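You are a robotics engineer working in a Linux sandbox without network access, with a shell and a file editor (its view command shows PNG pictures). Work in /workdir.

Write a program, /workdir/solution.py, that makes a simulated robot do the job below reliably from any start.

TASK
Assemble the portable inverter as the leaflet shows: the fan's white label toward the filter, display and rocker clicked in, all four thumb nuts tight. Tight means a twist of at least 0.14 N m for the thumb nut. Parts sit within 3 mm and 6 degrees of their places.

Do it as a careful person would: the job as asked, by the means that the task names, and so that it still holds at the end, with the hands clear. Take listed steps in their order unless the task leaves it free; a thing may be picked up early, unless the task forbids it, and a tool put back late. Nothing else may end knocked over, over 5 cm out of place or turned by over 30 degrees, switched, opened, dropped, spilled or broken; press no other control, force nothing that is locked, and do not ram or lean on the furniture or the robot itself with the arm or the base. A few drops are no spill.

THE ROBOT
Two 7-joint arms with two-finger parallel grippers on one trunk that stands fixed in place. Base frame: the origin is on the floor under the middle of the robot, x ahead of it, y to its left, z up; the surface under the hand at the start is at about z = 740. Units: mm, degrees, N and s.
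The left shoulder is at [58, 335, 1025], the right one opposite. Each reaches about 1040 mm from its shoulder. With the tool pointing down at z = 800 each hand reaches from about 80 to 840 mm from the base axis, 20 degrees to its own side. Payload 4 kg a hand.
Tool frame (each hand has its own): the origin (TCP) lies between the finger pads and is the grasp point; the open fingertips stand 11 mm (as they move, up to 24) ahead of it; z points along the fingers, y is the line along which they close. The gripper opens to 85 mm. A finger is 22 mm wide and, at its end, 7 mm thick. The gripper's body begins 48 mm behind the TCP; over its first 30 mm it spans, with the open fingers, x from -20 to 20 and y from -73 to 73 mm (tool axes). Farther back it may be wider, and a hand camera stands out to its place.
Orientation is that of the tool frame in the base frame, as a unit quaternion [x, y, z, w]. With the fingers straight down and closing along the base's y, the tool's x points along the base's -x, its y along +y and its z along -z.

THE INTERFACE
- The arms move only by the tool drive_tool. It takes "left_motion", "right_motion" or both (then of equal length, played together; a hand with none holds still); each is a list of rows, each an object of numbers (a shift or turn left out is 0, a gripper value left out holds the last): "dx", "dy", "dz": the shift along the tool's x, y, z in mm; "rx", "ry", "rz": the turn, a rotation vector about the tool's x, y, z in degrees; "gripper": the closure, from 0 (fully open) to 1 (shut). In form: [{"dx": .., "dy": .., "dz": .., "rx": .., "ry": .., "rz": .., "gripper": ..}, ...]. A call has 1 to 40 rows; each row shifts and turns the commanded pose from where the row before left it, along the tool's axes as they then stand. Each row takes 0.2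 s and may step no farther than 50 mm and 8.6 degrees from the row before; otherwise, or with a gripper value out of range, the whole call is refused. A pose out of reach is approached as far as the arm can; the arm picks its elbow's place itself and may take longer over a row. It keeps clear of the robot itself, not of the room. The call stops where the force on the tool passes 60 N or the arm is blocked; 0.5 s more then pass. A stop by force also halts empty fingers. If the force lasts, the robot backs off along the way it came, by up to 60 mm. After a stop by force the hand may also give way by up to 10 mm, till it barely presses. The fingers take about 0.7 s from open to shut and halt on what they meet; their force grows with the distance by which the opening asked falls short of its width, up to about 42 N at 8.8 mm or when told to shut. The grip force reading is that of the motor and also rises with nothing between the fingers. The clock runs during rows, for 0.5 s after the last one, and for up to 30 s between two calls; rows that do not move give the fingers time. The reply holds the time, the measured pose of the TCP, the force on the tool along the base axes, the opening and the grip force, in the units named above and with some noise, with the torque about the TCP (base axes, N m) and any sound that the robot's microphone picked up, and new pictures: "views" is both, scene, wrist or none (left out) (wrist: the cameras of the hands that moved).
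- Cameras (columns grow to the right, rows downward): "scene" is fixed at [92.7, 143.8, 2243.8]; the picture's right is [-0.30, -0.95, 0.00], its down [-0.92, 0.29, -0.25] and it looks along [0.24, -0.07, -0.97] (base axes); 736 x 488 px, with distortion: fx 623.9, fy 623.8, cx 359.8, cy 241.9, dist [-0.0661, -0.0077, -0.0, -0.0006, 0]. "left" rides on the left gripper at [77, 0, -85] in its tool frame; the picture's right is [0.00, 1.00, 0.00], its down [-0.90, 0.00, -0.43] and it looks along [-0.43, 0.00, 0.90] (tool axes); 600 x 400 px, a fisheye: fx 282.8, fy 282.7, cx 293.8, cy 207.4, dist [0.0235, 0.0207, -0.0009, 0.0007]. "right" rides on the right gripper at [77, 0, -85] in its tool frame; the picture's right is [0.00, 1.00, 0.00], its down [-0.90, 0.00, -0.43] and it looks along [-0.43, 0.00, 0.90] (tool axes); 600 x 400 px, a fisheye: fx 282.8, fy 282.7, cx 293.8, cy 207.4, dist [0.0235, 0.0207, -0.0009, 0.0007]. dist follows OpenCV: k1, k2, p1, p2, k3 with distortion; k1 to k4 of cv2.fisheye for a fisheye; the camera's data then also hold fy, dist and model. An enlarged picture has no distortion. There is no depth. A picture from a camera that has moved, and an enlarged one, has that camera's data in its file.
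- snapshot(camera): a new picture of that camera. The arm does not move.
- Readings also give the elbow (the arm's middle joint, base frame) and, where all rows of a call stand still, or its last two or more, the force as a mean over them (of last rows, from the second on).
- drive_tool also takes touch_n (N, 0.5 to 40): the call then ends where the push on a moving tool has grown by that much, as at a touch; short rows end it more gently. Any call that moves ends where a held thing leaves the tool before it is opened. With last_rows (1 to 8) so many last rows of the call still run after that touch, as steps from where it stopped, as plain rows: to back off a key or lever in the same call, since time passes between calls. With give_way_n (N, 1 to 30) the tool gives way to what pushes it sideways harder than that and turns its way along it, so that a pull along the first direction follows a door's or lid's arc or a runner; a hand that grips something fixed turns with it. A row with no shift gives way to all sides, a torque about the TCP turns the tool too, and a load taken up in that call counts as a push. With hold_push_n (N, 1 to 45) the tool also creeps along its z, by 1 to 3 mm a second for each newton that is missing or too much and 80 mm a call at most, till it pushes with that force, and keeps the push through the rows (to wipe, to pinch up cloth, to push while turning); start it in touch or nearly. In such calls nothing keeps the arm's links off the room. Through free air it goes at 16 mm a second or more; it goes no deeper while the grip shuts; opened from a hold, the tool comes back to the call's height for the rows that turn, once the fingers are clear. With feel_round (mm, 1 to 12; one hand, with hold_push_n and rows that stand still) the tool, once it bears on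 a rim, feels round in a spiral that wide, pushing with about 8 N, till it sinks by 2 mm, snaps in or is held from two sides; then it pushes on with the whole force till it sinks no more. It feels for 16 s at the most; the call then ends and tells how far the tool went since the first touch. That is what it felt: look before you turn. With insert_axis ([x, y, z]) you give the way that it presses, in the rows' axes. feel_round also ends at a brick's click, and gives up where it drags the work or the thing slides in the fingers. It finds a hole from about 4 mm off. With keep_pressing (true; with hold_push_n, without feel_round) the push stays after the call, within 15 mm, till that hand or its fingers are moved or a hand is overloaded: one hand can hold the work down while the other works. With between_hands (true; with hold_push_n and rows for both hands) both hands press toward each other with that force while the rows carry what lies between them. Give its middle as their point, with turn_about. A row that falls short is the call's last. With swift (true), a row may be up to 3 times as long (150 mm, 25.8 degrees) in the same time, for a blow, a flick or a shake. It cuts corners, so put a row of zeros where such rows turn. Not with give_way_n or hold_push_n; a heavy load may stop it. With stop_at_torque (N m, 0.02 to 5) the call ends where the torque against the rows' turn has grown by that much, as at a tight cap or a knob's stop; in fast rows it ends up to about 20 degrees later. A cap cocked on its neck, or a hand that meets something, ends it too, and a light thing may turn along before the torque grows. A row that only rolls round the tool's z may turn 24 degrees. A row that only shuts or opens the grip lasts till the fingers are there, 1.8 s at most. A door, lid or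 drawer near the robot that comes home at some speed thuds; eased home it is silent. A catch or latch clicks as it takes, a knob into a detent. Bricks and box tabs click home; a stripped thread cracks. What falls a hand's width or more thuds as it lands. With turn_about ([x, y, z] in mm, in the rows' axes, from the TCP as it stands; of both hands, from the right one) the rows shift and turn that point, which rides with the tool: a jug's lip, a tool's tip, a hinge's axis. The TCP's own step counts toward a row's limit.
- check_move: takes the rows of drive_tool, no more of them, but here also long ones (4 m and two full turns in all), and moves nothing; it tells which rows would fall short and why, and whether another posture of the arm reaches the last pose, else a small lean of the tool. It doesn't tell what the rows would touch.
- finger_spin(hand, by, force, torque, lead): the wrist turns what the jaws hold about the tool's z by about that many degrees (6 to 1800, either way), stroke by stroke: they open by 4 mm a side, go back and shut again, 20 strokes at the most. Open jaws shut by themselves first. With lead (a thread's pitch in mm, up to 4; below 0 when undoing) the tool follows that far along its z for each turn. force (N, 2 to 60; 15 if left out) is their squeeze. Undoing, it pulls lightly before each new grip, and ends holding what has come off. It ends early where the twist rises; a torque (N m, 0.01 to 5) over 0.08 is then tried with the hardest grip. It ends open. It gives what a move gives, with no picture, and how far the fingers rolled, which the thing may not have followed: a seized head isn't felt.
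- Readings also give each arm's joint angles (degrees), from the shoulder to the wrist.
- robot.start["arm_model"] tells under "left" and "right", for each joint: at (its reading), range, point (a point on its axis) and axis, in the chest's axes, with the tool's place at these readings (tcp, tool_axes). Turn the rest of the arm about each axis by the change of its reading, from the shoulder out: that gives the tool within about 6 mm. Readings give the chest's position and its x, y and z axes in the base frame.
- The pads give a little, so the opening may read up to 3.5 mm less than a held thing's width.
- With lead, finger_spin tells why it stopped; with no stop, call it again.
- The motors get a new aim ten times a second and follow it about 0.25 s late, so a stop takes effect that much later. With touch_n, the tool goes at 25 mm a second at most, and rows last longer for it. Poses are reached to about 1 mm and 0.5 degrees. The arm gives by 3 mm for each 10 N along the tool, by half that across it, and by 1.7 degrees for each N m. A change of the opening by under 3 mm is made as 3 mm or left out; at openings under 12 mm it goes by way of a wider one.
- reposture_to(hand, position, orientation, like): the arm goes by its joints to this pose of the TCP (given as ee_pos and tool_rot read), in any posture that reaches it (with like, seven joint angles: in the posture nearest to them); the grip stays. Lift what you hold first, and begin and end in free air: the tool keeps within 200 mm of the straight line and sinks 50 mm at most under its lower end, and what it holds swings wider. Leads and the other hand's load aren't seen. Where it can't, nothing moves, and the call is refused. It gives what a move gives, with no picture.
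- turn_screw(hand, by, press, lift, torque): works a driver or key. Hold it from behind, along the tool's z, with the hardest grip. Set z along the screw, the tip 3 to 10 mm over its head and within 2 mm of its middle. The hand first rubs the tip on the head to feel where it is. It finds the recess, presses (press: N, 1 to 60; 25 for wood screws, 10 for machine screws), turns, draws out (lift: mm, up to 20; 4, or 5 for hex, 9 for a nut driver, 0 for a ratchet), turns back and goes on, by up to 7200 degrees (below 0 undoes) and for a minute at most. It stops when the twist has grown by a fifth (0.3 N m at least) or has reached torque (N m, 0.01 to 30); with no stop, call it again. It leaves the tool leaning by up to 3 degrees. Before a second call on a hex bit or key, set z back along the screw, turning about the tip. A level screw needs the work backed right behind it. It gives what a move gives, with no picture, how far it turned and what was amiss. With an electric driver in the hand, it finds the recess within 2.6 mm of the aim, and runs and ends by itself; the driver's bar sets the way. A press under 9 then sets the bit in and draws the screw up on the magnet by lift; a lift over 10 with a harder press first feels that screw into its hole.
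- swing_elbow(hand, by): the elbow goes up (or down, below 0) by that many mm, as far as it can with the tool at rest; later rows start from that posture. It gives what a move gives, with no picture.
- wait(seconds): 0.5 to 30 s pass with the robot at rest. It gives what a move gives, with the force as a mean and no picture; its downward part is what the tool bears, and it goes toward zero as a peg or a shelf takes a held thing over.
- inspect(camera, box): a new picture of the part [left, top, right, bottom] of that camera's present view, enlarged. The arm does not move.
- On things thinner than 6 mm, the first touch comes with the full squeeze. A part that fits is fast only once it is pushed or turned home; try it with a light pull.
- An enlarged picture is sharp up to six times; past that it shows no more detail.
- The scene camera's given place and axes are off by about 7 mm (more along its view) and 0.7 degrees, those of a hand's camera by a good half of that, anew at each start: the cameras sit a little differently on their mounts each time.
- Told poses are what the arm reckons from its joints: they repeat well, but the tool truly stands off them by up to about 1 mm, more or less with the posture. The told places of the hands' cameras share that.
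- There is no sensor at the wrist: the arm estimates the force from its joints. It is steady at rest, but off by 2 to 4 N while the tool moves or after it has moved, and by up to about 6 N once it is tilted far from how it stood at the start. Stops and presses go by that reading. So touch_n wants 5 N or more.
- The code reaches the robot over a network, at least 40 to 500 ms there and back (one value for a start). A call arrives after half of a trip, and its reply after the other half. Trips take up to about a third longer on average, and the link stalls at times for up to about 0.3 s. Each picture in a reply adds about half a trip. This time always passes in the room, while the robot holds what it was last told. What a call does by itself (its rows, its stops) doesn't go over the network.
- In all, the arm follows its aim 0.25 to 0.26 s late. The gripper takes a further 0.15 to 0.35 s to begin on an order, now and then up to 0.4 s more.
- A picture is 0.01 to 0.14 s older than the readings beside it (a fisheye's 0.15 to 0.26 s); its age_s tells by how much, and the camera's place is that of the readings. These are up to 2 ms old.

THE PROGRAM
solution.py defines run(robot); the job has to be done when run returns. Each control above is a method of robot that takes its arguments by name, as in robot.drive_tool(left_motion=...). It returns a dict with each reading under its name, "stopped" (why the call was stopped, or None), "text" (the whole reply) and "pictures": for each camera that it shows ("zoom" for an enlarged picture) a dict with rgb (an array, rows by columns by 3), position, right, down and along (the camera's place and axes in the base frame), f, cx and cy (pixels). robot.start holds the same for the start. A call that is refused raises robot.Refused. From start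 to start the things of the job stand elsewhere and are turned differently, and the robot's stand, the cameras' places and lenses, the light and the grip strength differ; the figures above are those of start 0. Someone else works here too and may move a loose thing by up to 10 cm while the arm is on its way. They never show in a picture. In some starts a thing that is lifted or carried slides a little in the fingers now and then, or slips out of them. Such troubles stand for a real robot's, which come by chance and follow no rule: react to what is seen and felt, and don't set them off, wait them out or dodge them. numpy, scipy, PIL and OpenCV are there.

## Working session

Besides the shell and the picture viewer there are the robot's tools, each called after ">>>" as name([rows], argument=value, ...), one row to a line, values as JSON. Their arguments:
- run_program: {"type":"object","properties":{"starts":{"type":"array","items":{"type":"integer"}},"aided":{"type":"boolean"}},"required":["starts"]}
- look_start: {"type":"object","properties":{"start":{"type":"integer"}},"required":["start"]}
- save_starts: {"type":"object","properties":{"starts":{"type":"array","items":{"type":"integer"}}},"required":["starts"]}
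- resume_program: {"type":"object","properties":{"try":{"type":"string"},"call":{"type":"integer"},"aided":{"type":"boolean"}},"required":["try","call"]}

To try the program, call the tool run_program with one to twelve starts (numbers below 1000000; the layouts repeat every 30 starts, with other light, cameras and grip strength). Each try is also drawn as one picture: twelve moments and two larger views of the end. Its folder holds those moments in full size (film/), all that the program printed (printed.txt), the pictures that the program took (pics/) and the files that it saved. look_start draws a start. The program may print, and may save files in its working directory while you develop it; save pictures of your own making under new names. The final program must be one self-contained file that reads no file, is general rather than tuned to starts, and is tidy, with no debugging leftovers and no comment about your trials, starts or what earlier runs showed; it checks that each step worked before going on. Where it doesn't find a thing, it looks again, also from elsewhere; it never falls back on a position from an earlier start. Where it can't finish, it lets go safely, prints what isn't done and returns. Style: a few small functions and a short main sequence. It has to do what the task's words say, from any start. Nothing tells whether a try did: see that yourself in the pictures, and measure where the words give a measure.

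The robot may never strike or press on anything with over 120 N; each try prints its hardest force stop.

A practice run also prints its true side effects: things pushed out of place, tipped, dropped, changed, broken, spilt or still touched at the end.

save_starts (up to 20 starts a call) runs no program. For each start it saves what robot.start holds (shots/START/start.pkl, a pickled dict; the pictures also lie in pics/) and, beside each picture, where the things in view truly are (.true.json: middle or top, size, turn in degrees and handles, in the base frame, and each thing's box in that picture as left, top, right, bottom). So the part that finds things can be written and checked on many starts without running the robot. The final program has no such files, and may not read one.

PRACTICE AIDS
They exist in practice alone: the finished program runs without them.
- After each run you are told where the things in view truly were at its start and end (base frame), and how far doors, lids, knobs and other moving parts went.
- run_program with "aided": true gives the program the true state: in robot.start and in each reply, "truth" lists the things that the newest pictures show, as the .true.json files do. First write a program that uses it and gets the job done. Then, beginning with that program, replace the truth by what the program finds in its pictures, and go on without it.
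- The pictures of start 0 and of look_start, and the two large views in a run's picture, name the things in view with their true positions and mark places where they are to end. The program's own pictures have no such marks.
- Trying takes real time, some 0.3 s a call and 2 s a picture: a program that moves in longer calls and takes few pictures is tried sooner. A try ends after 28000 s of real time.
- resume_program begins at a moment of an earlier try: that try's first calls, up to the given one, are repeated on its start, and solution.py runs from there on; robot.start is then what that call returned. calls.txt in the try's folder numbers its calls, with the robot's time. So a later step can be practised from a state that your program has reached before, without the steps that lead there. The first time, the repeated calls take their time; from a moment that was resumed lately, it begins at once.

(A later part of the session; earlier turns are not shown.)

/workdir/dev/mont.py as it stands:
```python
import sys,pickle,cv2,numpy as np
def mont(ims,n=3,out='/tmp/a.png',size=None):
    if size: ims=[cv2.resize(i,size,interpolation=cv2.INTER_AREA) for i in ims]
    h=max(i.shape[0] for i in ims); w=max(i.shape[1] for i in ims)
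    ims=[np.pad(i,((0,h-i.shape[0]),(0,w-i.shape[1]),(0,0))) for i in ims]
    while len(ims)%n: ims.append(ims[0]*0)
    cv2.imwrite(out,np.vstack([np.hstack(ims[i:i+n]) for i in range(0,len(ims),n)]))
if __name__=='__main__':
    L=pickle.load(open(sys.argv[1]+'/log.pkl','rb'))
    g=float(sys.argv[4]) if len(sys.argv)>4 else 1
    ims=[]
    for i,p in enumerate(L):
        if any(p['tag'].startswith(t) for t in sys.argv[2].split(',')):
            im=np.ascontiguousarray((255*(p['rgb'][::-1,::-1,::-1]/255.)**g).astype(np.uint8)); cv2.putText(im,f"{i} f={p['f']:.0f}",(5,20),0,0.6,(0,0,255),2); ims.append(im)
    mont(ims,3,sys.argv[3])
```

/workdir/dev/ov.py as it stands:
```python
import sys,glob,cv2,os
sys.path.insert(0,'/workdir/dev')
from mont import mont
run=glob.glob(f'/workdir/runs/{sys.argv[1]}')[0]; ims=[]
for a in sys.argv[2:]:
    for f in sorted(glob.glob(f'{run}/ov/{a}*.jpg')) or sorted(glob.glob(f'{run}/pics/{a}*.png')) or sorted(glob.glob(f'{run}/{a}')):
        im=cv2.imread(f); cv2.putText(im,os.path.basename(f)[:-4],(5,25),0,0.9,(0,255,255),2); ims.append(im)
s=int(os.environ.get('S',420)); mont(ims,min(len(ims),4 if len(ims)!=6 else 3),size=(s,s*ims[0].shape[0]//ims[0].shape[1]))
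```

```bash
cd /workdir && grep -v '^   check' runs/009_start100/log.txt | awk '/STEP 2 /,0' | grep -v '^  #.* drive_ .*op=[0-9.]*/[0-9.]*   $' | cut -c1-260
```

```text
== STEP 2 fan call=113 t=234.0 real=305 cpu=30
TAKE fan right w=20 tilt=0 cost=0.0
  #115 t=240.5 repost r   p=[476.9, -217.8, 899.4] F=[0.0, -0.8, 0.9] op=59.5/0.2 [ 15  26   0 102   0  52   2]  
  FIT refit fan v[117] s=0.83 c=0.98 n=[102] d=[-0.71  0.42  0.    0.    0.   -0.05]
  FIT refit fan v[121] s=0.83 c=0.94 n=[130] d=[-0.13  0.22  0.    0.    0.   -0.01]
  #127 t=261.0 repost r   p=[555.1, -110.5, 947.7] F=[-0.7, -1.1, -1.3] op=19.5/39.5 [ 24  36   0  74   0  70 -34]  
  FIT refit chassis v[129] s=0.82 c=1.00 n=[458] d=[-0.08  0.32 -0.    0.    0.    0.01]
  FIT side_view chassis v[133] s=0.76 c=0.99 n=[349] d=[ 3.65  1.02 -0.    0.    0.    0.1 ]
  FIT refit fan v[131, 133] s=0.79 c=0.96 n=[115, 156] d=[ 0.26  0.01  0.79 -0.07  0.25 -0.07]
  FIT refit chassis v[137] s=0.81 c=0.99 n=[157] d=[-0.41 -0.11 -0.    0.    0.   -0.  ]
  FIT side_view chassis v[139] s=0.68 c=1.00 n=[280] d=[ 4.02  1.5  -0.    0.    0.   -0.16]
  FIT refit fan v[137, 139] s=0.78 c=0.98 n=[115, 145] d=[-0.14 -0.44 -0.87 -0.22  0.03  0.01]
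HEIGHT fan -0.005628426127827879
  FIT side_view chassis v[149] s=0.76 c=0.99 n=[163] d=[ 4.25  1.35 -0.    0.    0.    0.15]
  FIT refit fan v[147, 149] s=0.77 c=0.99 n=[124, 113] d=[ 0.08 -0.02  0.29  0.33 -0.01 -0.04]
ERROR fan (np.float64(0.40129160220239307), np.float64(0.45199844490389296))
== STEP 3 filter call=149 t=293.9 real=387 cpu=32
TAKE filter right w=3.8 tilt=2 cost=0.0
  #151 t=299.4 repost r   p=[587.9, -252.0, 900.2] F=[-0.1, -0.5, 0.4] op=60.8/0.0 [  8  38  -1  79   2  64 -11]  
  FIT refit filter v[153] s=0.81 c=1.00 n=[185] d=[-0.97  6.08  3.1   5.73  0.05  0.27]
  FIT refit filter v[157] s=0.89 c=1.00 n=[145] d=[-0.23 -2.75 -2.21 -7.33  0.61 -0.08]
  #163 t=319.4 repost r   p=[552.1, -125.5, 957.3] F=[0.2, -0.3, -0.3] op=4.0/39.9 [ 23  34   0  76   0  70 -33]  
  FIT refit chassis v[165] s=0.82 c=0.96 n=[457] d=[ 0.25 -0.11 -0.    0.    0.    0.01]
  FIT side_view chassis v[169] s=0.72 c=0.99 n=[270] d=[ 3.84  1.34 -0.    0.    0.    0.11]
  FIT refit filter v[167, 169] s=0.75 c=1.00 n=[195, 188] d=[-0.32 -2.79 -3.14  2.75  1.73  0.55]
  FIT refit chassis v[173] s=0.79 c=1.00 n=[154] d=[-0.07  0.07 -0.    0.    0.   -0.  ]
  FIT side_view chassis v[175] s=0.67 c=0.99 n=[320] d=[ 3.87  1.71 -0.    0.    0.   -0.17]
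  FIT refit filter v[173, 175] s=0.78 c=1.00 n=[192, 70] d=[ 0.43  0.48 -1.38  0.73 -0.25  0.96]
  FIT refit chassis v[178] s=0.83 c=0.98 n=[159] d=[-0.13  0.04 -0.    0.    0.   -0.  ]
  FIT side_view chassis v[180] s=0.68 c=1.00 n=[320] d=[ 4.06  1.68 -0.    0.    0.   -0.18]
  FIT refit filter v[178, 180] s=0.78 c=1.00 n=[187, 82] d=[-0.11 -0.11  0.53 -0.13 -0.36 -0.86]
  FIT refit chassis v[183] s=0.81 c=0.98 n=[160] d=[-0.02  0.01 -0.    0.    0.   -0.  ]
  FIT side_view chassis v[185] s=0.68 c=1.00 n=[320] d=[ 4.08  1.7  -0.    0.    0.   -0.18]
  FIT refit filter v[183, 185] s=0.79 c=1.00 n=[123, 70] d=[-1.13 -0.71  0.59 -0.32  0.18 -0.48]
  #187 t=354.5 drive_ r 7 {'touch_n': 8.0} p=[557.9, -127.7, 841.0] F=[-1.5, 1.2, -1.5] op=4.0/39.5  STOP stopped in row 7 (right hand): the force on the tool changed by as much as was asked; the commanded pose now lies on the row's line, as far along as the t
HEIGHT filter 14.898843628832083
  FIT side_view chassis v[194] s=0.76 c=0.99 n=[214] d=[ 4.08  1.02 -0.    0.    0.    0.23]
  FIT refit filter v[192, 194] s=0.64 c=0.97 n=[203, 90] d=[-0.01  0.59  1.39 -0.16 -0.55  0.18]
ERROR filter (np.float64(1.1650757731839905), np.float64(16.426951246450358))
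== STEP 4 board call=194 t=363.4 real=494 cpu=37
TAKE board left w=51.1 tilt=0 cost=0.0
  #196 t=370.2 repost r   p=[398.6, -313.2, 1077.6] F=[-0.6, 0.5, -0.4] op=60.5/0.1 [-19  -2   4 110 -30  71 -88]  
  #198 t=374.4 repost l   p=[418.7, 253.0, 890.5] F=[2.5, 1.3, 0.3] op=85.2/0.1 [  13   20    1  115    0   45 -121]  
  FIT refit board v[200] s=0.85 c=0.74 n=[290] d=[-0.5   0.61  0.    0.    0.    0.14]
  FIT refit board v[204] s=0.87 c=0.82 n=[274] d=[ 0.14  0.29  0.    0.    0.   -0.  ]
  #210 t=395.2 repost l   p=[556.7, -18.6, 939.9] F=[1.6, -0.8, -4.4] op=50.8/40.0 [  35   45    0   58    0   77 -115]  
  FIT refit chassis v[212] s=0.87 c=1.00 n=[132] d=[ 1.49 -0.33 -0.    0.    0.   -0.02]
  FIT side_view chassis v[216] s=0.74 c=0.87 n=[312] d=[-0.87  0.88 -0.    0.    0.   -0.09]
  FIT refit board v[214, 216] s=0.75 c=0.80 n=[225, 258] d=[ 0.49  0.26 -0.43 -0.06 -0.06  0.17]
  FIT side_view chassis v[222] s=0.79 c=0.88 n=[305] d=[-1.03  0.86 -0.    0.    0.   -0.05]
  FIT refit board v[220, 222] s=0.72 c=0.81 n=[222, 221] d=[ 0.03 -0.01  0.06 -0.21  0.05 -0.08]
HEIGHT board 2.423210034566523
  FIT side_view chassis v[231] s=0.73 c=0.89 n=[252] d=[-0.98  0.94 -0.    0.    0.   -0.04]
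  FIT refit board v[229, 231] s=0.80 c=0.81 n=[262, 240] d=[ 0.21 -0.44  0.03  0.04 -0.25 -0.03]
ERROR board (np.float64(0.8277689762287299), np.float64(3.1760876108147613))
== STEP 5 outlet call=231 t=426.7 real=577 cpu=39
TAKE outlet right w=2.5 tilt=15 cost=1.0
  #233 t=433.0 repost l   p=[397.9, 280.2, 1077.7] F=[1.9, -0.1, -0.6] op=60.5/0.1 [-12  -4   4 111 -30  68 -94]  
  #235 t=439.4 repost r   p=[575.9, -198.4, 893.1] F=[-0.3, -2.2, 0.3] op=85.2/0.0 [ 16  30  -1  98   8  37 -24]  
  FIT refit outlet v[237] s=0.85 c=0.92 n=[145] d=[-0.92  0.97  1.29  0.93 -0.28 -0.17]
  FIT refit outlet v[241] s=0.77 c=0.95 n=[86] d=[-0.21 -0.05 -0.68 -0.05  0.08  0.07]
  #247 t=459.7 repost r   p=[588.7, 101.9, 968.3] F=[-1.4, -1.6, -0.7] op=2.5/38.7 [ 45  50   2  46  11  76 -57]  
  FIT refit chassis v[249] s=0.83 c=0.84 n=[343] d=[-0.86  0.01 -0.    0.    0.    0.07]
  FIT side_view chassis v[253] s=0.72 c=0.82 n=[385] d=[ 2.29  1.01 -0.    0.    0.   -0.1 ]
  FIT refit outlet v[251, 253] s=0.71 c=0.95 n=[53, 190] d=[ 0.08 -0.22 -0.65 -0.73  0.25  0.06]
  FIT refit chassis v[257] s=0.86 c=0.75 n=[81] d=[ 0.15 -0.02 -0.    0.    0.    0.  ]
  FIT side_view chassis v[259] s=0.72 c=0.82 n=[368] d=[ 2.27  1.01 -0.    0.    0.   -0.09]
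  FIT refit outlet v[257, 259] s=0.71 c=0.95 n=[45, 175] d=[ 0.35  0.14 -0.7   0.03 -0.39 -0.09]
  FIT refit chassis v[262] s=0.88 c=0.75 n=[77] d=[ 0.04 -0.11 -0.    0.    0.    0.  ]
  FIT side_view chassis v[264] s=0.72 c=0.81 n=[360] d=[ 2.2   1.11 -0.    0.    0.   -0.09]
  FIT refit outlet v[262, 264] s=0.70 c=0.94 n=[50, 178] d=[ 0.41 -0.14 -0.13  0.11 -0.    0.11]
HEIGHT outlet -0.2789957508197176
  FIT side_view chassis v[275] s=0.75 c=0.69 n=[172] d=[ 2.31  1.4  -0.    0.    0.   -0.06]
  FIT refit outlet v[273, 275] s=0.74 c=0.92 n=[98, 134] d=[ 0.52  0.14 -0.13  0.33 -0.3   0.03]
ERROR outlet (np.float64(0.5562522485430269), np.float64(0.009956622308777696))
== STEP 6 louvre call=275 t=501.8 real=669 cpu=43
TAKE louvre right w=58.3 tilt=0 cost=0.0
  #277 t=509.3 repost r   p=[469.2, -396.7, 899.3] F=[0.2, -1.5, -0.8] op=59.5/0.1 [-10  24  -2 106   1  50   3]  
  FIT refit louvre v[279] s=0.84 c=0.92 n=[241] d=[-0.08  0.65 -0.23  0.01  0.39 -0.26]
  FIT refit louvre v[283] s=0.82 c=0.91 n=[237] d=[ 0.54  0.3  -0.14  0.04 -0.11 -0.06]
  #289 t=534.3 repost r   p=[430.0, 8.3, 1037.5] F=[0.9, -0.8, 0.1] op=58.3/36.9 [  29    7   -2  117  -46   26 -104]  
  FIT refit louvre v[291] s=0.75 c=0.85 n=[212] d=[-0.31  0.15 -0.63  0.23 -0.2  -0.15]
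  #292 t=544.3 repost l   p=[463.8, 104.7, 1091.7] F=[0.0, 1.7, 0.2] op=85.2/0.1 [ -1  25  -1  86 -46  88  35]  
  FIT refit louvre v[294] s=0.75 c=1.00 n=[197] d=[ 1.74 -0.19  0.33 -0.   -0.   -0.  ]
  FIT refit louvre v[298] s=0.76 c=0.94 n=[184] d=[-0.19  0.04  0.38 -0.   -0.   -0.  ]
  #305 t=566.0 repost r   p=[398.9, -313.1, 1076.7] F=[-0.9, -1.2, -1.3] op=67.3/0.0 [ -8  -2  14 110 -30  70 -88]  
  #307 t=573.0 repost l   p=[550.6, -133.4, 966.1] F=[1.8, 0.7, -1.6] op=2.5/37.6 [ 44  59   1  24  -1  96 -32]  
  FIT refit chassis v[309] s=0.84 c=0.74 n=[429] d=[ 0.47 -0.4  -0.    0.    0.   -0.06]
  FIT side_view chassis v[313] s=0.80 c=0.86 n=[438] d=[-0.63  1.22 -0.    0.    0.   -0.03]
  FIT refit louvre v[311, 313] s=0.77 c=0.91 n=[112, 234] d=[ 0.68 -0.85 -0.84  0.19  0.19  0.17]
  FIT refit chassis v[317] s=0.82 c=0.73 n=[145] d=[-0.37  0.14 -0.    0.    0.   -0.  ]
  FIT side_view chassis v[319] s=0.76 c=0.91 n=[496] d=[-0.45  1.31 -0.    0.    0.   -0.04]
  FIT refit louvre v[317, 319] s=0.76 c=0.96 n=[111, 226] d=[-0.14  0.02  0.17 -0.04 -0.    0.16]
  #323 t=601.1 drive_ l 9 {'touch_n': 8.0} p=[551.1, -133.3, 837.8] F=[1.0, 0.9, -0.8] op=2.5/37.4  STOP stopped in row 9 (left hand): the force on the tool changed by as much as was asked; the commanded pose now lies on the row's line, as far along as the too
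HEIGHT louvre 5.325198050520157
  FIT side_view chassis v[330] s=0.74 c=0.78 n=[252] d=[-0.44  1.4  -0.    0.    0.   -0.04]
  FIT refit louvre v[328, 330] s=0.75 c=0.94 n=[130, 159] d=[-0.89  0.   -6.55 -0.25  0.24 -0.29]
ERROR louvre (np.float64(0.36073892005334335), np.float64(-1.0723026495456907))
== STEP 7 cover call=330 t=610.8 real=814 cpu=47
TAKE cover left w=15.6 tilt=0 cost=0.0
  #333 t=620.1 repost l   p=[493.9, 259.8, 898.9] F=[-0.1, -2.3, 1.2] op=60.1/0.0 [ 10  27   1 101  -1  52 -96]  
  FIT refit cover v[336] s=0.79 c=0.97 n=[313] d=[-0.69  0.31 -0.    0.    0.   -0.  ]
  FIT refit cover v[340] s=0.78 c=0.95 n=[222] d=[ 0.21 -0.13 -0.    0.    0.   -0.04]
  #347 t=643.3 repost l   p=[405.1, 14.8, 996.4] F=[2.1, -0.4, -5.4] op=16.1/41.5 [  42   24   -1   86    0   70 -122]  
  FIT refit chassis v[349] s=0.85 c=0.80 n=[231] d=[ 0.79  0.57 -0.    0.    0.    0.13]
  FIT side_view chassis v[353] s=0.78 c=0.83 n=[311] d=[-0.79  0.57 -0.    0.    0.   -0.15]
  FIT refit cover v[351, 353] s=0.71 c=0.97 n=[153, 217] d=[1.49 0.38 0.38 0.07 0.2  0.02]
  FIT side_view chassis v[359] s=0.78 c=0.81 n=[225] d=[-0.99  0.51 -0.    0.    0.   -0.23]
  FIT refit cover v[357, 359] s=0.70 c=0.94 n=[150, 510] d=[-1.29 -0.02 -0.48  0.01  0.03  0.19]
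  FIT side_view chassis v[364] s=0.77 c=0.81 n=[225] d=[-0.97  0.52 -0.    0.    0.   -0.23]
  FIT refit cover v[362, 364] s=0.70 c=0.92 n=[153, 511] d=[-0.46  0.32 -0.29  0.03  0.04  0.03]
  FIT side_view chassis v[369] s=0.77 c=0.81 n=[225] d=[-1.02  0.51 -0.    0.    0.   -0.23]
  FIT refit cover v[367, 369] s=0.71 c=0.93 n=[156, 511] d=[ 0.17 -0.04  0.08 -0.   -0.01 -0.01]
HEIGHT cover 0.6842460834495796
  FIT side_view chassis v[380] s=0.77 c=0.93 n=[116] d=[-1.37  0.52 -0.    0.    0.   -0.14]
  FIT refit cover v[378, 380] s=0.71 c=0.92 n=[239, 503] d=[ 0.97 -0.33 -0.88 -0.28 -0.09 -0.05]
ERROR cover (np.float64(0.7491699666555648), np.float64(0.01812287125540024))
== STEP 8 display call=380 t=694.4 real=913 cpu=52
TAKE display right w=31.8 tilt=0 cost=0.1
  #382 t=700.8 repost l   p=[398.4, 280.0, 1078.6] F=[1.7, 0.9, -0.2] op=60.5/0.0 [-11  -4   5 111 -29  68 -94]  
  #384 t=706.2 repost r   p=[409.7, -403.2, 890.7] F=[-2.0, -0.5, 1.5] op=85.2/0.1 [-10  19   2 116  -1  45 -37]  
  FIT refit display v[387] s=0.80 c=1.00 n=[151] d=[-0.85  0.87 -0.    0.    0.    0.18]
  FIT refit display v[391] s=0.86 c=0.91 n=[166] d=[ 0.27  0.03 -0.    0.    0.   -0.01]
  #398 t=733.1 repost r   p=[587.6, 62.7, 915.7] F=[-0.4, -0.5, 1.6] op=31.9/40.3 [  37   55    1   42   -1   83 -136]  
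  FIT refit chassis v[400] s=0.78 c=0.96 n=[224] d=[-1.24  0.47 -0.    0.    0.   -0.11]
  FIT side_view chassis v[404] s=0.62 c=0.86 n=[558] d=[ 2.13  1.17 -0.    0.    0.    0.07]
  FIT refit display v[402, 404] s=0.82 c=0.73 n=[148, 110] d=[ 0.33 -0.4   0.64  0.14 -0.05 -0.23]
  FIT refit chassis v[408] s=0.70 c=0.99 n=[82] d=[-0.09 -0.01 -0.    0.    0.   -0.  ]
  FIT side_view chassis v[410] s=0.64 c=0.88 n=[436] d=[ 2.06  1.04 -0.    0.    0.    0.09]
  FIT refit display v[408, 410] s=0.84 c=0.45 n=[148, 100] d=[-0.19  0.02 -0.33 -0.   -0.12  0.05]
HEIGHT display 1.2354829422639568
Traceback (most recent call last):
  File "solution.py", line 1591, in _
    try: old(Spy(robot))
         ~~~^^^^^^^^^^^^
  File "solution.py", line 1514, in run
    mount(bench, seat)
    ~~~~~^^^^^^^^^^^^^
  File "solution.py", line 1546, in <lambda>
    if owner is None: old=globals()[name]; globals()[name]=lambda *a,**k:f(old,*a,**k)
                                                                         ~^^^^^^^^^^^^
  File "solution.py", line 1583, in _
    pickle.dump(state(b),open(f'state_{Dev.n}.pkl','wb')); return old(b,seat)
                                                                  ~~~^^^^^^^^
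  File "solution.py", line 1504, in mount
    let_go(arm)
    ~~~~~~^^^^^
  File "solution.py", line 1328, in let_go
    arm.move_to(arm.aim @ shift(z=-APPROACH), 10)
    ~~~~~~~~~~~^^^^^^^^^^^^^^^^^^^^^^^^^^^^^^^^^^
  File "solution.py", line 901, in move_to
    raise Trouble(f"the {self.side} arm was stopped: {stopped}")
<run_path>.Trouble: the right arm was stopped: it fell short
== END call=416 t=761.8 real=1009 cpu=54
```

View /workdir/runs/009_start100/film.png

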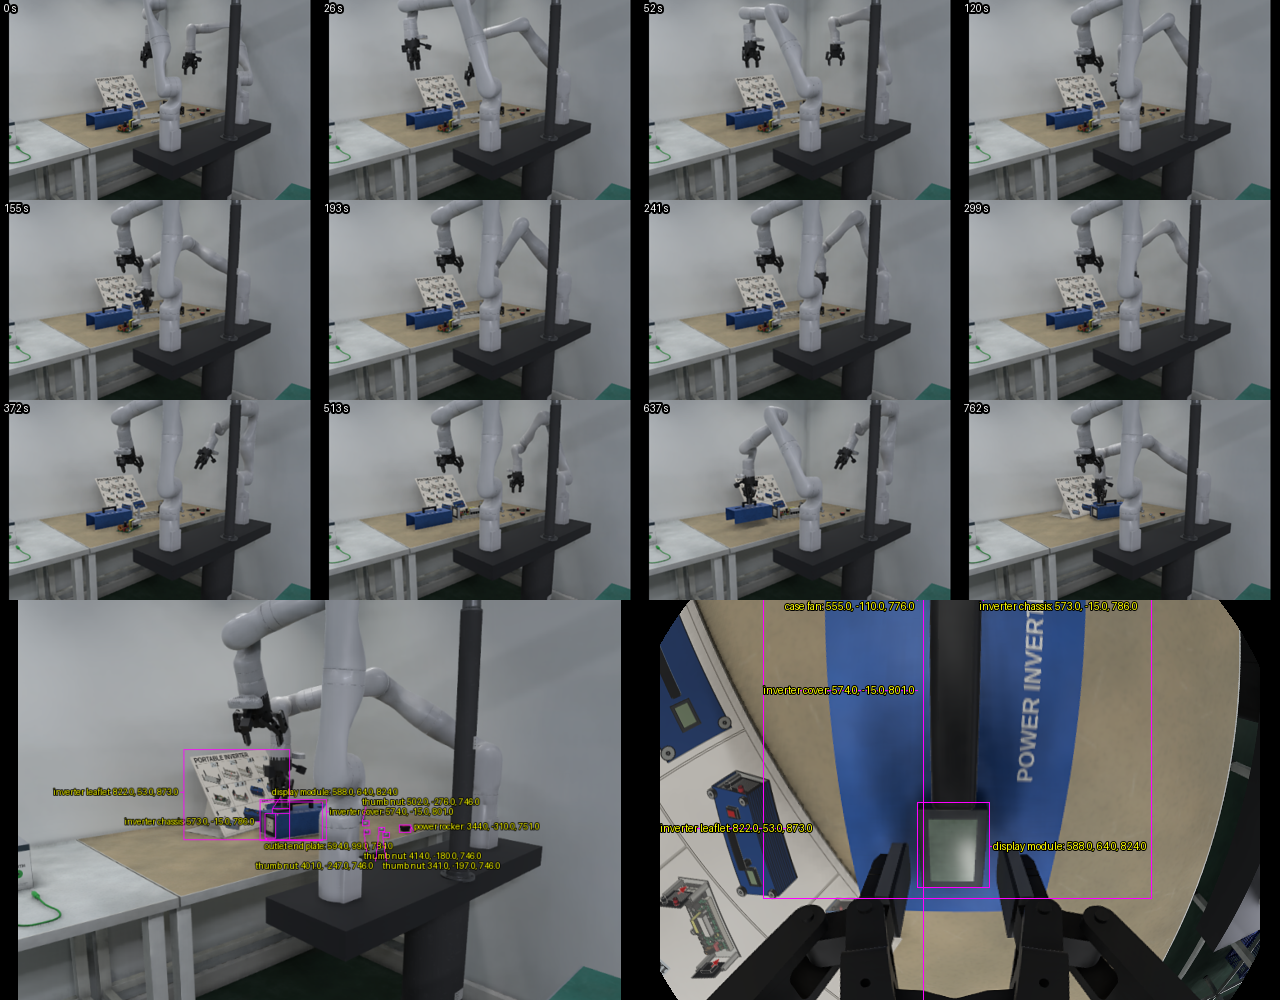

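```bash
cd /workdir && grep -E '^  #(41[0-6]|32[0-6]|18[6-9]|22[3-7]|37[0-6]) ' runs/009_start100/log.txt | cut -c1-420; for s in 104 109; do echo; echo $s; awk '/STEP 2 /,0' runs/009_start$s/log.txt | grep -v '^   ' | grep -v File | cut -c1-230; done
```

```text
  #186 t=351.9 drive_ r 1  p=[557.4, -127.3, 843.9] F=[-0.2, -0.4, -0.4] op=4.0/40.0   
  #187 t=354.5 drive_ r 7 {'touch_n': 8.0} p=[557.9, -127.7, 841.0] F=[-1.5, 1.2, -1.5] op=4.0/39.5  STOP stopped in row 7 (right hand): the force on the tool changed by as much as was asked; the commanded pose now lies on the row's line, as far along as the tool got stopped in row 7 (right hand): the force on the tool changed by as much as was asked; the commanded pose now lies on the row's line, as far along as the
  #188 t=356.1 drive_ r 1  p=[557.7, -127.2, 841.7] F=[1.4, 1.0, 1.6] op=12.7/0.3   
  #189 t=357.7 drive_ r 3  p=[559.2, -127.7, 869.1] F=[-1.4, -1.7, -0.8] op=12.7/0.1   
  #223 t=414.9 drive_ l 1  p=[556.0, -19.0, 828.5] F=[2.6, -2.1, -0.8] op=50.8/40.6   
  #224 t=417.3 drive_ l 7 {'touch_n': 8.0} p=[555.7, -19.0, 819.3] F=[2.7, -1.1, -1.7] op=50.8/39.9   
  #225 t=419.5 drive_ l 6 {'touch_n': 8.0} p=[556.5, -19.4, 814.0] F=[1.7, -0.1, 3.9] op=50.8/40.1   
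  #226 t=421.5 drive_ l 1  p=[556.3, -19.4, 814.1] F=[1.6, -0.8, 1.2] op=60.5/0.1   
  #227 t=423.1 drive_ l 3  p=[555.6, -18.8, 839.4] F=[2.6, -0.3, -0.6] op=60.5/0.0   
  #320 t=590.5 drive_ l 1  p=[551.2, -133.3, 913.0] F=[-0.2, -0.6, 1.1] op=2.5/38.2   
  #321 t=593.0 drive_ l 7 {'touch_n': 8.0} p=[551.2, -132.8, 903.9] F=[1.7, -0.9, 2.1] op=2.5/37.9   
  #322 t=597.8 drive_ l 15 {'touch_n': 8.0} p=[551.0, -133.0, 844.8] F=[2.3, 0.5, 0.2] op=2.5/38.1   
  #323 t=601.1 drive_ l 9 {'touch_n': 8.0} p=[551.1, -133.3, 837.8] F=[1.0, 0.9, -0.8] op=2.5/37.4  STOP stopped in row 9 (left hand): the force on the tool changed by as much as was asked; the commanded pose now lies on the row's line, as far along as the tool got stopped in row 9 (left hand): the force on the tool changed by as much as was asked; the commanded pose now lies on the row's line, as far along as the to
  #324 t=603.5 drive_ l 1  p=[551.0, -133.2, 838.0] F=[-0.7, -0.4, 0.4] op=12.1/0.4   
  #325 t=605.1 drive_ l 3  p=[550.8, -132.9, 864.8] F=[1.0, -0.1, -1.0] op=12.1/0.0   
  #326 t=607.1 drive_ l 1  p=[550.9, -133.1, 864.4] F=[0.5, 0.0, -0.7] op=60.1/0.1   
  #370 t=676.4 drive_ l 1  p=[573.3, -16.6, 944.6] F=[1.6, -1.5, -3.5] op=16.1/41.8   
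  #371 t=678.7 drive_ l 7 {'touch_n': 8.0} p=[573.4, -16.2, 935.0] F=[1.9, -0.1, -2.0] op=16.1/41.8   
  #372 t=682.8 drive_ l 15 {'touch_n': 8.0} p=[572.8, -16.4, 876.4] F=[1.0, -0.6, -3.4] op=16.1/41.5   
  #373 t=685.6 drive_ l 9 {'touch_n': 8.0} p=[572.8, -16.2, 863.8] F=[1.2, -0.5, -2.4] op=16.1/41.0   
  #374 t=687.2 drive_ l 1  p=[572.9, -16.2, 864.2] F=[1.0, 0.0, -1.1] op=25.1/0.0   
  #375 t=688.8 drive_ l 3  p=[572.9, -16.3, 891.6] F=[0.8, -1.0, -3.1] op=25.1/0.0   
  #376 t=690.6 drive_ l 1  p=[572.9, -16.4, 892.0] F=[0.9, -1.0, -3.0] op=60.5/0.0   
  #411 t=750.4 drive_ r 1  p=[588.6, 63.2, 864.0] F=[0.7, -2.1, -1.2] op=31.9/40.0   
  #412 t=752.7 drive_ r 7 {'touch_n': 8.0} p=[588.4, 62.8, 854.3] F=[2.3, -1.5, 0.3] op=31.9/40.4   
  #413 t=754.6 drive_ r 5 {'touch_n': 8.0} p=[588.5, 63.4, 849.2] F=[-0.8, -1.9, 3.3] op=31.9/39.9   
  #414 t=758.4 drive_ r 14 {'touch_n': 35} p=[588.5, 63.6, 849.1] F=[-6.3, -6.5, 19.4] op=31.9/40.4   
  #415 t=760.2 drive_ r 1  p=[588.7, 63.8, 849.1] F=[1.5, -0.7, 2.2] op=40.9/0.1   
  #416 t=761.8 drive_ r 3  p=[587.8, 62.9, 862.5] F=[0.2, -2.6, -0.2] op=40.9/0.0   

104
== STEP 2 fan call=135 t=236.5 real=332 cpu=34
TAKE fan right w=20 tilt=0 cost=0.0
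  #136 t=238.6 drive_ r 4  p=[524.0, 147.8, 898.8] F=[0.7, 2.3, 0.8] op=59.5/0.0   
  #137 t=244.4 repost r   p=[385.2, -68.9, 898.9] F=[-0.2, 1.1, 1.2] op=59.5/0.0 [ 39  24   1 105   0  50 -51]  
  FIT refit fan v[139] s=0.85 c=0.88 n=[102] d=[1.17 0.38 0.   0.   0.   0.24]
  #140 t=247.0 drive_ r 1  p=[385.3, -68.8, 898.8] F=[0.0, 1.5, 0.8] op=28.9/0.1   
  #141 t=248.3 drive_ r 4  p=[385.4, -70.0, 835.9] F=[1.4, -0.8, 0.7] op=28.9/0.1   
  FIT refit fan v[143] s=0.85 c=0.84 n=[130] d=[-0.04 -0.07  0.    0.    0.    0.01]
  #144 t=250.5 drive_ r 1  p=[386.0, -69.6, 833.0] F=[1.2, -0.5, 0.7] op=28.9/0.1   
  #145 t=252.5 drive_ r 7 {'touch_n': 8.0} p=[385.2, -69.8, 807.3] F=[-1.2, 1.5, 0.9] op=28.9/0.0   
  #146 t=253.9 drive_ r 1  p=[385.2, -69.9, 807.6] F=[-1.1, 1.1, 1.3] op=19.7/44.5   
  #147 t=255.5 drive_ r 5  p=[386.2, -69.8, 843.3] F=[-0.9, 1.9, -0.7] op=19.7/44.0   
  #148 t=257.1 drive_ r 5  p=[385.5, -69.9, 948.3] F=[0.9, 1.3, 0.5] op=19.7/43.7   
  #149 t=260.2 repost r   p=[570.5, 47.2, 947.7] F=[0.6, 0.4, -0.4] op=19.7/43.8 [ 36  50  -1  47   1  83 -34]  
  FIT refit chassis v[151] s=0.84 c=0.95 n=[459] d=[-0.35 -0.18  0.    0.    0.    0.02]
  FIT side_view chassis v[155] s=0.74 c=0.98 n=[327] d=[-2.52  0.83  0.    0.    0.   -0.15]
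  FIT refit fan v[153, 155] s=0.77 c=0.89 n=[109, 182] d=[ 0.04 -0.16  0.28  0.04  0.37 -0.15]
  #156 t=266.0 drive_ r 3  p=[570.8, 47.1, 914.2] F=[0.6, -0.7, 0.9] op=19.7/43.8   
  #157 t=270.0 drive_ r 17 {'touch_n': 8.0} p=[570.8, 46.1, 830.9] F=[1.1, 0.6, -0.2] op=19.7/44.4   
  FIT refit chassis v[159] s=0.82 c=0.98 n=[166] d=[0.26 0.17 0.   0.   0.   0.  ]
  FIT side_view chassis v[161] s=0.69 c=0.98 n=[322] d=[-1.58  0.05  0.    0.    0.    0.33]
  FIT refit fan v[159, 161] s=0.78 c=0.94 n=[115, 167] d=[-0.09  0.48 -0.74  0.13  0.03  0.19]
  #162 t=274.1 drive_ r 1  p=[570.7, 46.3, 832.2] F=[1.0, -0.1, 0.5] op=19.7/44.0   
  #163 t=276.1 drive_ r 7 {'touch_n': 8.0} p=[570.7, 46.6, 822.5] F=[0.7, 1.0, 1.0] op=19.7/44.3   
  #164 t=277.9 drive_ r 6 {'touch_n': 8.0} p=[570.7, 46.5, 813.5] F=[-0.2, 1.2, 1.7] op=19.7/44.2   
HEIGHT fan -0.7917745348395329
  #165 t=279.1 drive_ r 1  p=[570.7, 46.5, 813.5] F=[0.1, 1.1, 1.2] op=28.9/0.1   
  #166 t=280.3 drive_ r 3  p=[570.5, 46.7, 841.6] F=[0.2, -0.3, 0.8] op=28.9/0.1   
  #167 t=281.6 drive_ r 1  p=[570.5, 46.7, 841.5] F=[0.2, 0.0, 0.7] op=60.9/0.2   
  FIT side_view chassis v[171] s=0.75 c=0.98 n=[243] d=[-2.27  0.47  0.    0.    0.    0.11]
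  FIT refit fan v[169, 171] s=0.80 c=0.97 n=[125, 121] d=[-0.09 -0.17  0.78 -0.05  0.08 -0.14]
ERROR fan (np.float64(0.3737168494743239), np.float64(0.05600336383906779))
== STEP 3 filter call=171 t=284.0 real=404 cpu=37
TAKE filter right w=3.8 tilt=1 cost=0.0
  #172 t=286.0 drive_ r 3  p=[570.4, 46.3, 899.0] F=[1.5, 0.5, 0.3] op=60.9/0.0   
  #173 t=288.2 repost r   p=[575.0, -130.1, 899.4] F=[1.2, -0.2, 1.6] op=60.9/0.0 [20 40 -1 76  0 64 -5]  
  FIT refit filter v[175] s=0.85 c=0.97 n=[182] d=[ 0.18 -1.76  3.06 -3.84  0.1  -0.5 ]
  #176 t=291.2 drive_ r 1  p=[575.0, -130.0, 899.3] F=[1.1, -0.3, 1.6] op=12.9/0.0   
  #177 t=292.4 drive_ r 3  p=[572.0, -131.2, 858.2] F=[-0.1, -0.7, 0.2] op=12.9/0.1   
  FIT refit filter v[179] s=0.91 c=0.95 n=[160] d=[-0.73 -1.49  0.55  3.5   0.89  0.11]
  #180 t=294.8 drive_ r 1  p=[577.5, -128.9, 855.9] F=[0.1, 0.1, 1.5] op=12.9/0.0   
  #181 t=296.8 drive_ r 7 {'touch_n': 8.0} p=[577.3, -129.0, 830.8] F=[-0.3, 1.1, 1.4] op=12.9/0.0   
  #182 t=298.0 drive_ r 1  p=[577.4, -128.9, 830.8] F=[-0.5, 0.6, 2.6] op=0.0/39.2   
  #183 t=298.8 drive_ r 5  p=[577.1, -128.8, 843.9] F=[-0.2, 0.2, 0.8] op=0.0/39.6  STOP stopped in row 2 (right hand): the held thing left the tool; the commanded pose is now the measured one stopped in row 2 (right hand): the he
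Traceback (most recent call last):
<run_path>.Trouble: the right arm was stopped: stopped in row 2 (right hand): the held thing left the tool; the commanded pose is now the measured one
== END call=183 t=298.8 real=419 cpu=37

109
== STEP 2 fan call=118 t=218.2 real=313 cpu=54
TAKE fan right w=20 tilt=0 cost=0.0
  #119 t=220.3 drive_ r 4  p=[590.2, -39.4, 899.2] F=[0.8, -0.7, 1.9] op=59.8/0.0   
  #120 t=224.2 repost r   p=[447.4, -241.1, 899.1] F=[0.8, -2.4, 1.6] op=59.8/0.0 [ 12  22   0 109   0  49  -6]  
  FIT refit fan v[122] s=0.80 c=0.92 n=[101] d=[ 0.09  0.75  0.    0.    0.   -0.11]
  #123 t=227.1 drive_ r 1  p=[447.6, -240.8, 898.9] F=[0.8, -2.3, 1.5] op=28.8/0.1   
  #124 t=228.5 drive_ r 4  p=[448.8, -240.6, 835.4] F=[0.4, -0.3, 0.9] op=28.8/0.0   
  FIT refit fan v[126] s=0.80 c=0.88 n=[130] d=[-0.11  0.26  0.    0.    0.    0.02]
  #127 t=230.8 drive_ r 1  p=[449.2, -240.5, 832.6] F=[-0.1, 0.0, 0.4] op=28.8/0.0   
  #128 t=232.8 drive_ r 7 {'touch_n': 8.0} p=[448.7, -240.6, 807.8] F=[0.2, -0.3, 1.6] op=28.8/0.1   
  #129 t=234.2 drive_ r 1  p=[448.7, -240.7, 808.0] F=[0.2, -0.6, 1.9] op=19.4/39.3   
  #130 t=235.9 drive_ r 5  p=[449.1, -240.2, 842.8] F=[1.0, 1.1, 2.0] op=19.4/39.3   
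  #131 t=237.7 drive_ r 5  p=[448.6, -240.6, 948.4] F=[-1.0, -0.1, -0.3] op=19.4/39.4   
  #132 t=240.3 repost r   p=[615.8, -149.3, 947.7] F=[0.0, -1.2, 1.6] op=19.4/40.1 [ 18  42   1  63  -1  75 -25]  
  FIT refit chassis v[134] s=0.82 c=1.00 n=[463] d=[-0.01 -0.17 -0.    0.    0.    0.01]
  FIT side_view chassis v[138] s=0.82 c=0.98 n=[334] d=[ 0.79 -1.58 -0.    0.    0.   -0.15]
  FIT refit fan v[136, 138] s=0.79 c=0.95 n=[113, 163] d=[-0.12 -0.07  0.14 -0.28  0.33 -0.07]
  #139 t=246.3 drive_ r 3  p=[615.9, -148.9, 914.9] F=[1.5, -1.2, 2.4] op=19.4/39.0   
  #140 t=250.3 drive_ r 17 {'touch_n': 8.0} p=[615.2, -149.3, 830.9] F=[1.7, -0.2, 1.6] op=19.4/39.1   
  FIT refit chassis v[142] s=0.79 c=0.97 n=[156] d=[-0.15 -0.13 -0.    0.    0.   -0.  ]
  FIT side_view chassis v[144] s=0.77 c=0.98 n=[291] d=[ 1.08 -1.44 -0.    0.    0.   -0.01]
  FIT refit fan v[142, 144] s=0.80 c=0.96 n=[110, 159] d=[ 0.06 -0.18 -0.16  0.08  0.01  0.01]
  #145 t=254.5 drive_ r 1  p=[616.2, -149.1, 831.7] F=[1.1, -0.2, 0.7] op=19.4/39.6   
  #146 t=256.5 drive_ r 7 {'touch_n': 8.0} p=[616.5, -148.6, 822.5] F=[1.0, -0.6, 1.0] op=19.4/39.4   
  #147 t=258.5 drive_ r 6 {'touch_n': 8.0} p=[616.3, -148.7, 814.1] F=[0.0, -0.8, 3.1] op=19.4/39.0   
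HEIGHT fan 0.24962514484229814
  #148 t=259.7 drive_ r 1  p=[616.4, -148.7, 813.0] F=[-0.3, -0.7, 1.2] op=28.8/0.1   
  #149 t=260.9 drive_ r 3  p=[616.4, -148.7, 841.5] F=[1.1, -1.0, 0.2] op=28.8/0.1   
  #150 t=262.4 drive_ r 1  p=[616.4, -148.8, 841.5] F=[1.2, -1.0, 0.2] op=60.8/0.1   
  FIT side_view chassis v[154] s=0.80 c=0.97 n=[195] d=[ 1.1  -1.21 -0.    0.    0.   -0.16]
  FIT refit fan v[152, 154] s=0.79 c=0.99 n=[126, 121] d=[-0.   -0.47  0.05 -0.05 -0.02  0.06]
ERROR fan (np.float64(0.3322843748421423), np.float64(0.3249173204829958))
== STEP 3 filter call=154 t=264.8 real=386 cpu=57
TAKE filter right w=3.8 tilt=2 cost=0.0
  #155 t=266.9 drive_ r 3  p=[616.6, -148.8, 898.6] F=[1.9, 0.2, 0.7] op=60.5/0.1   
  #156 t=269.0 repost r   p=[682.6, -308.5, 899.7] F=[0.5, -1.3, 0.6] op=60.8/0.1 [ 3 51  0 54  1 77 -4]  
  FIT refit filter v[158] s=0.95 c=1.00 n=[166] d=[ 0.64 -5.06  3.45 -1.98 -1.18  1.36]
  #159 t=271.9 drive_ r 1  p=[682.5, -308.1, 899.8] F=[0.5, -1.2, 0.5] op=13.0/0.2   
  #160 t=273.1 drive_ r 3  p=[684.5, -308.7, 857.1] F=[1.1, -0.9, 0.6] op=13.0/0.0   
  FIT refit filter v[162] s=0.89 c=1.00 n=[185] d=[-0.24 -1.64  0.57 -3.35  0.1  -0.  ]
  #163 t=275.5 drive_ r 1  p=[683.1, -308.7, 854.8] F=[0.5, 0.0, 1.5] op=13.0/0.0   
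  #164 t=277.5 drive_ r 7 {'touch_n': 8.0} p=[684.4, -309.3, 829.8] F=[1.0, 0.2, 0.3] op=13.0/0.1   
  #165 t=279.3 drive_ r 1  p=[684.9, -308.9, 831.4] F=[1.0, -0.3, 3.0] op=0.0/33.1   
  #166 t=280.4 drive_ r 5  p=[684.8, -308.7, 847.8] F=[0.7, 0.2, 1.1] op=0.0/35.5  STOP stopped in row 3 (right hand): the held thing left the tool; the commanded pose is now the measured one stopped in row 3 (right hand): the hel
Traceback (most recent call last):
<run_path>.Trouble: the right arm was stopped: stopped in row 3 (right hand): the held thing left the tool; the commanded pose is now the measured one
== END call=166 t=280.4 real=403 cpu=58
```

```bash
cd /workdir && S=600 python dev/ov.py 009_start100 153 157 167_f 169_f 183_f 192
```

```text
(no output)
```

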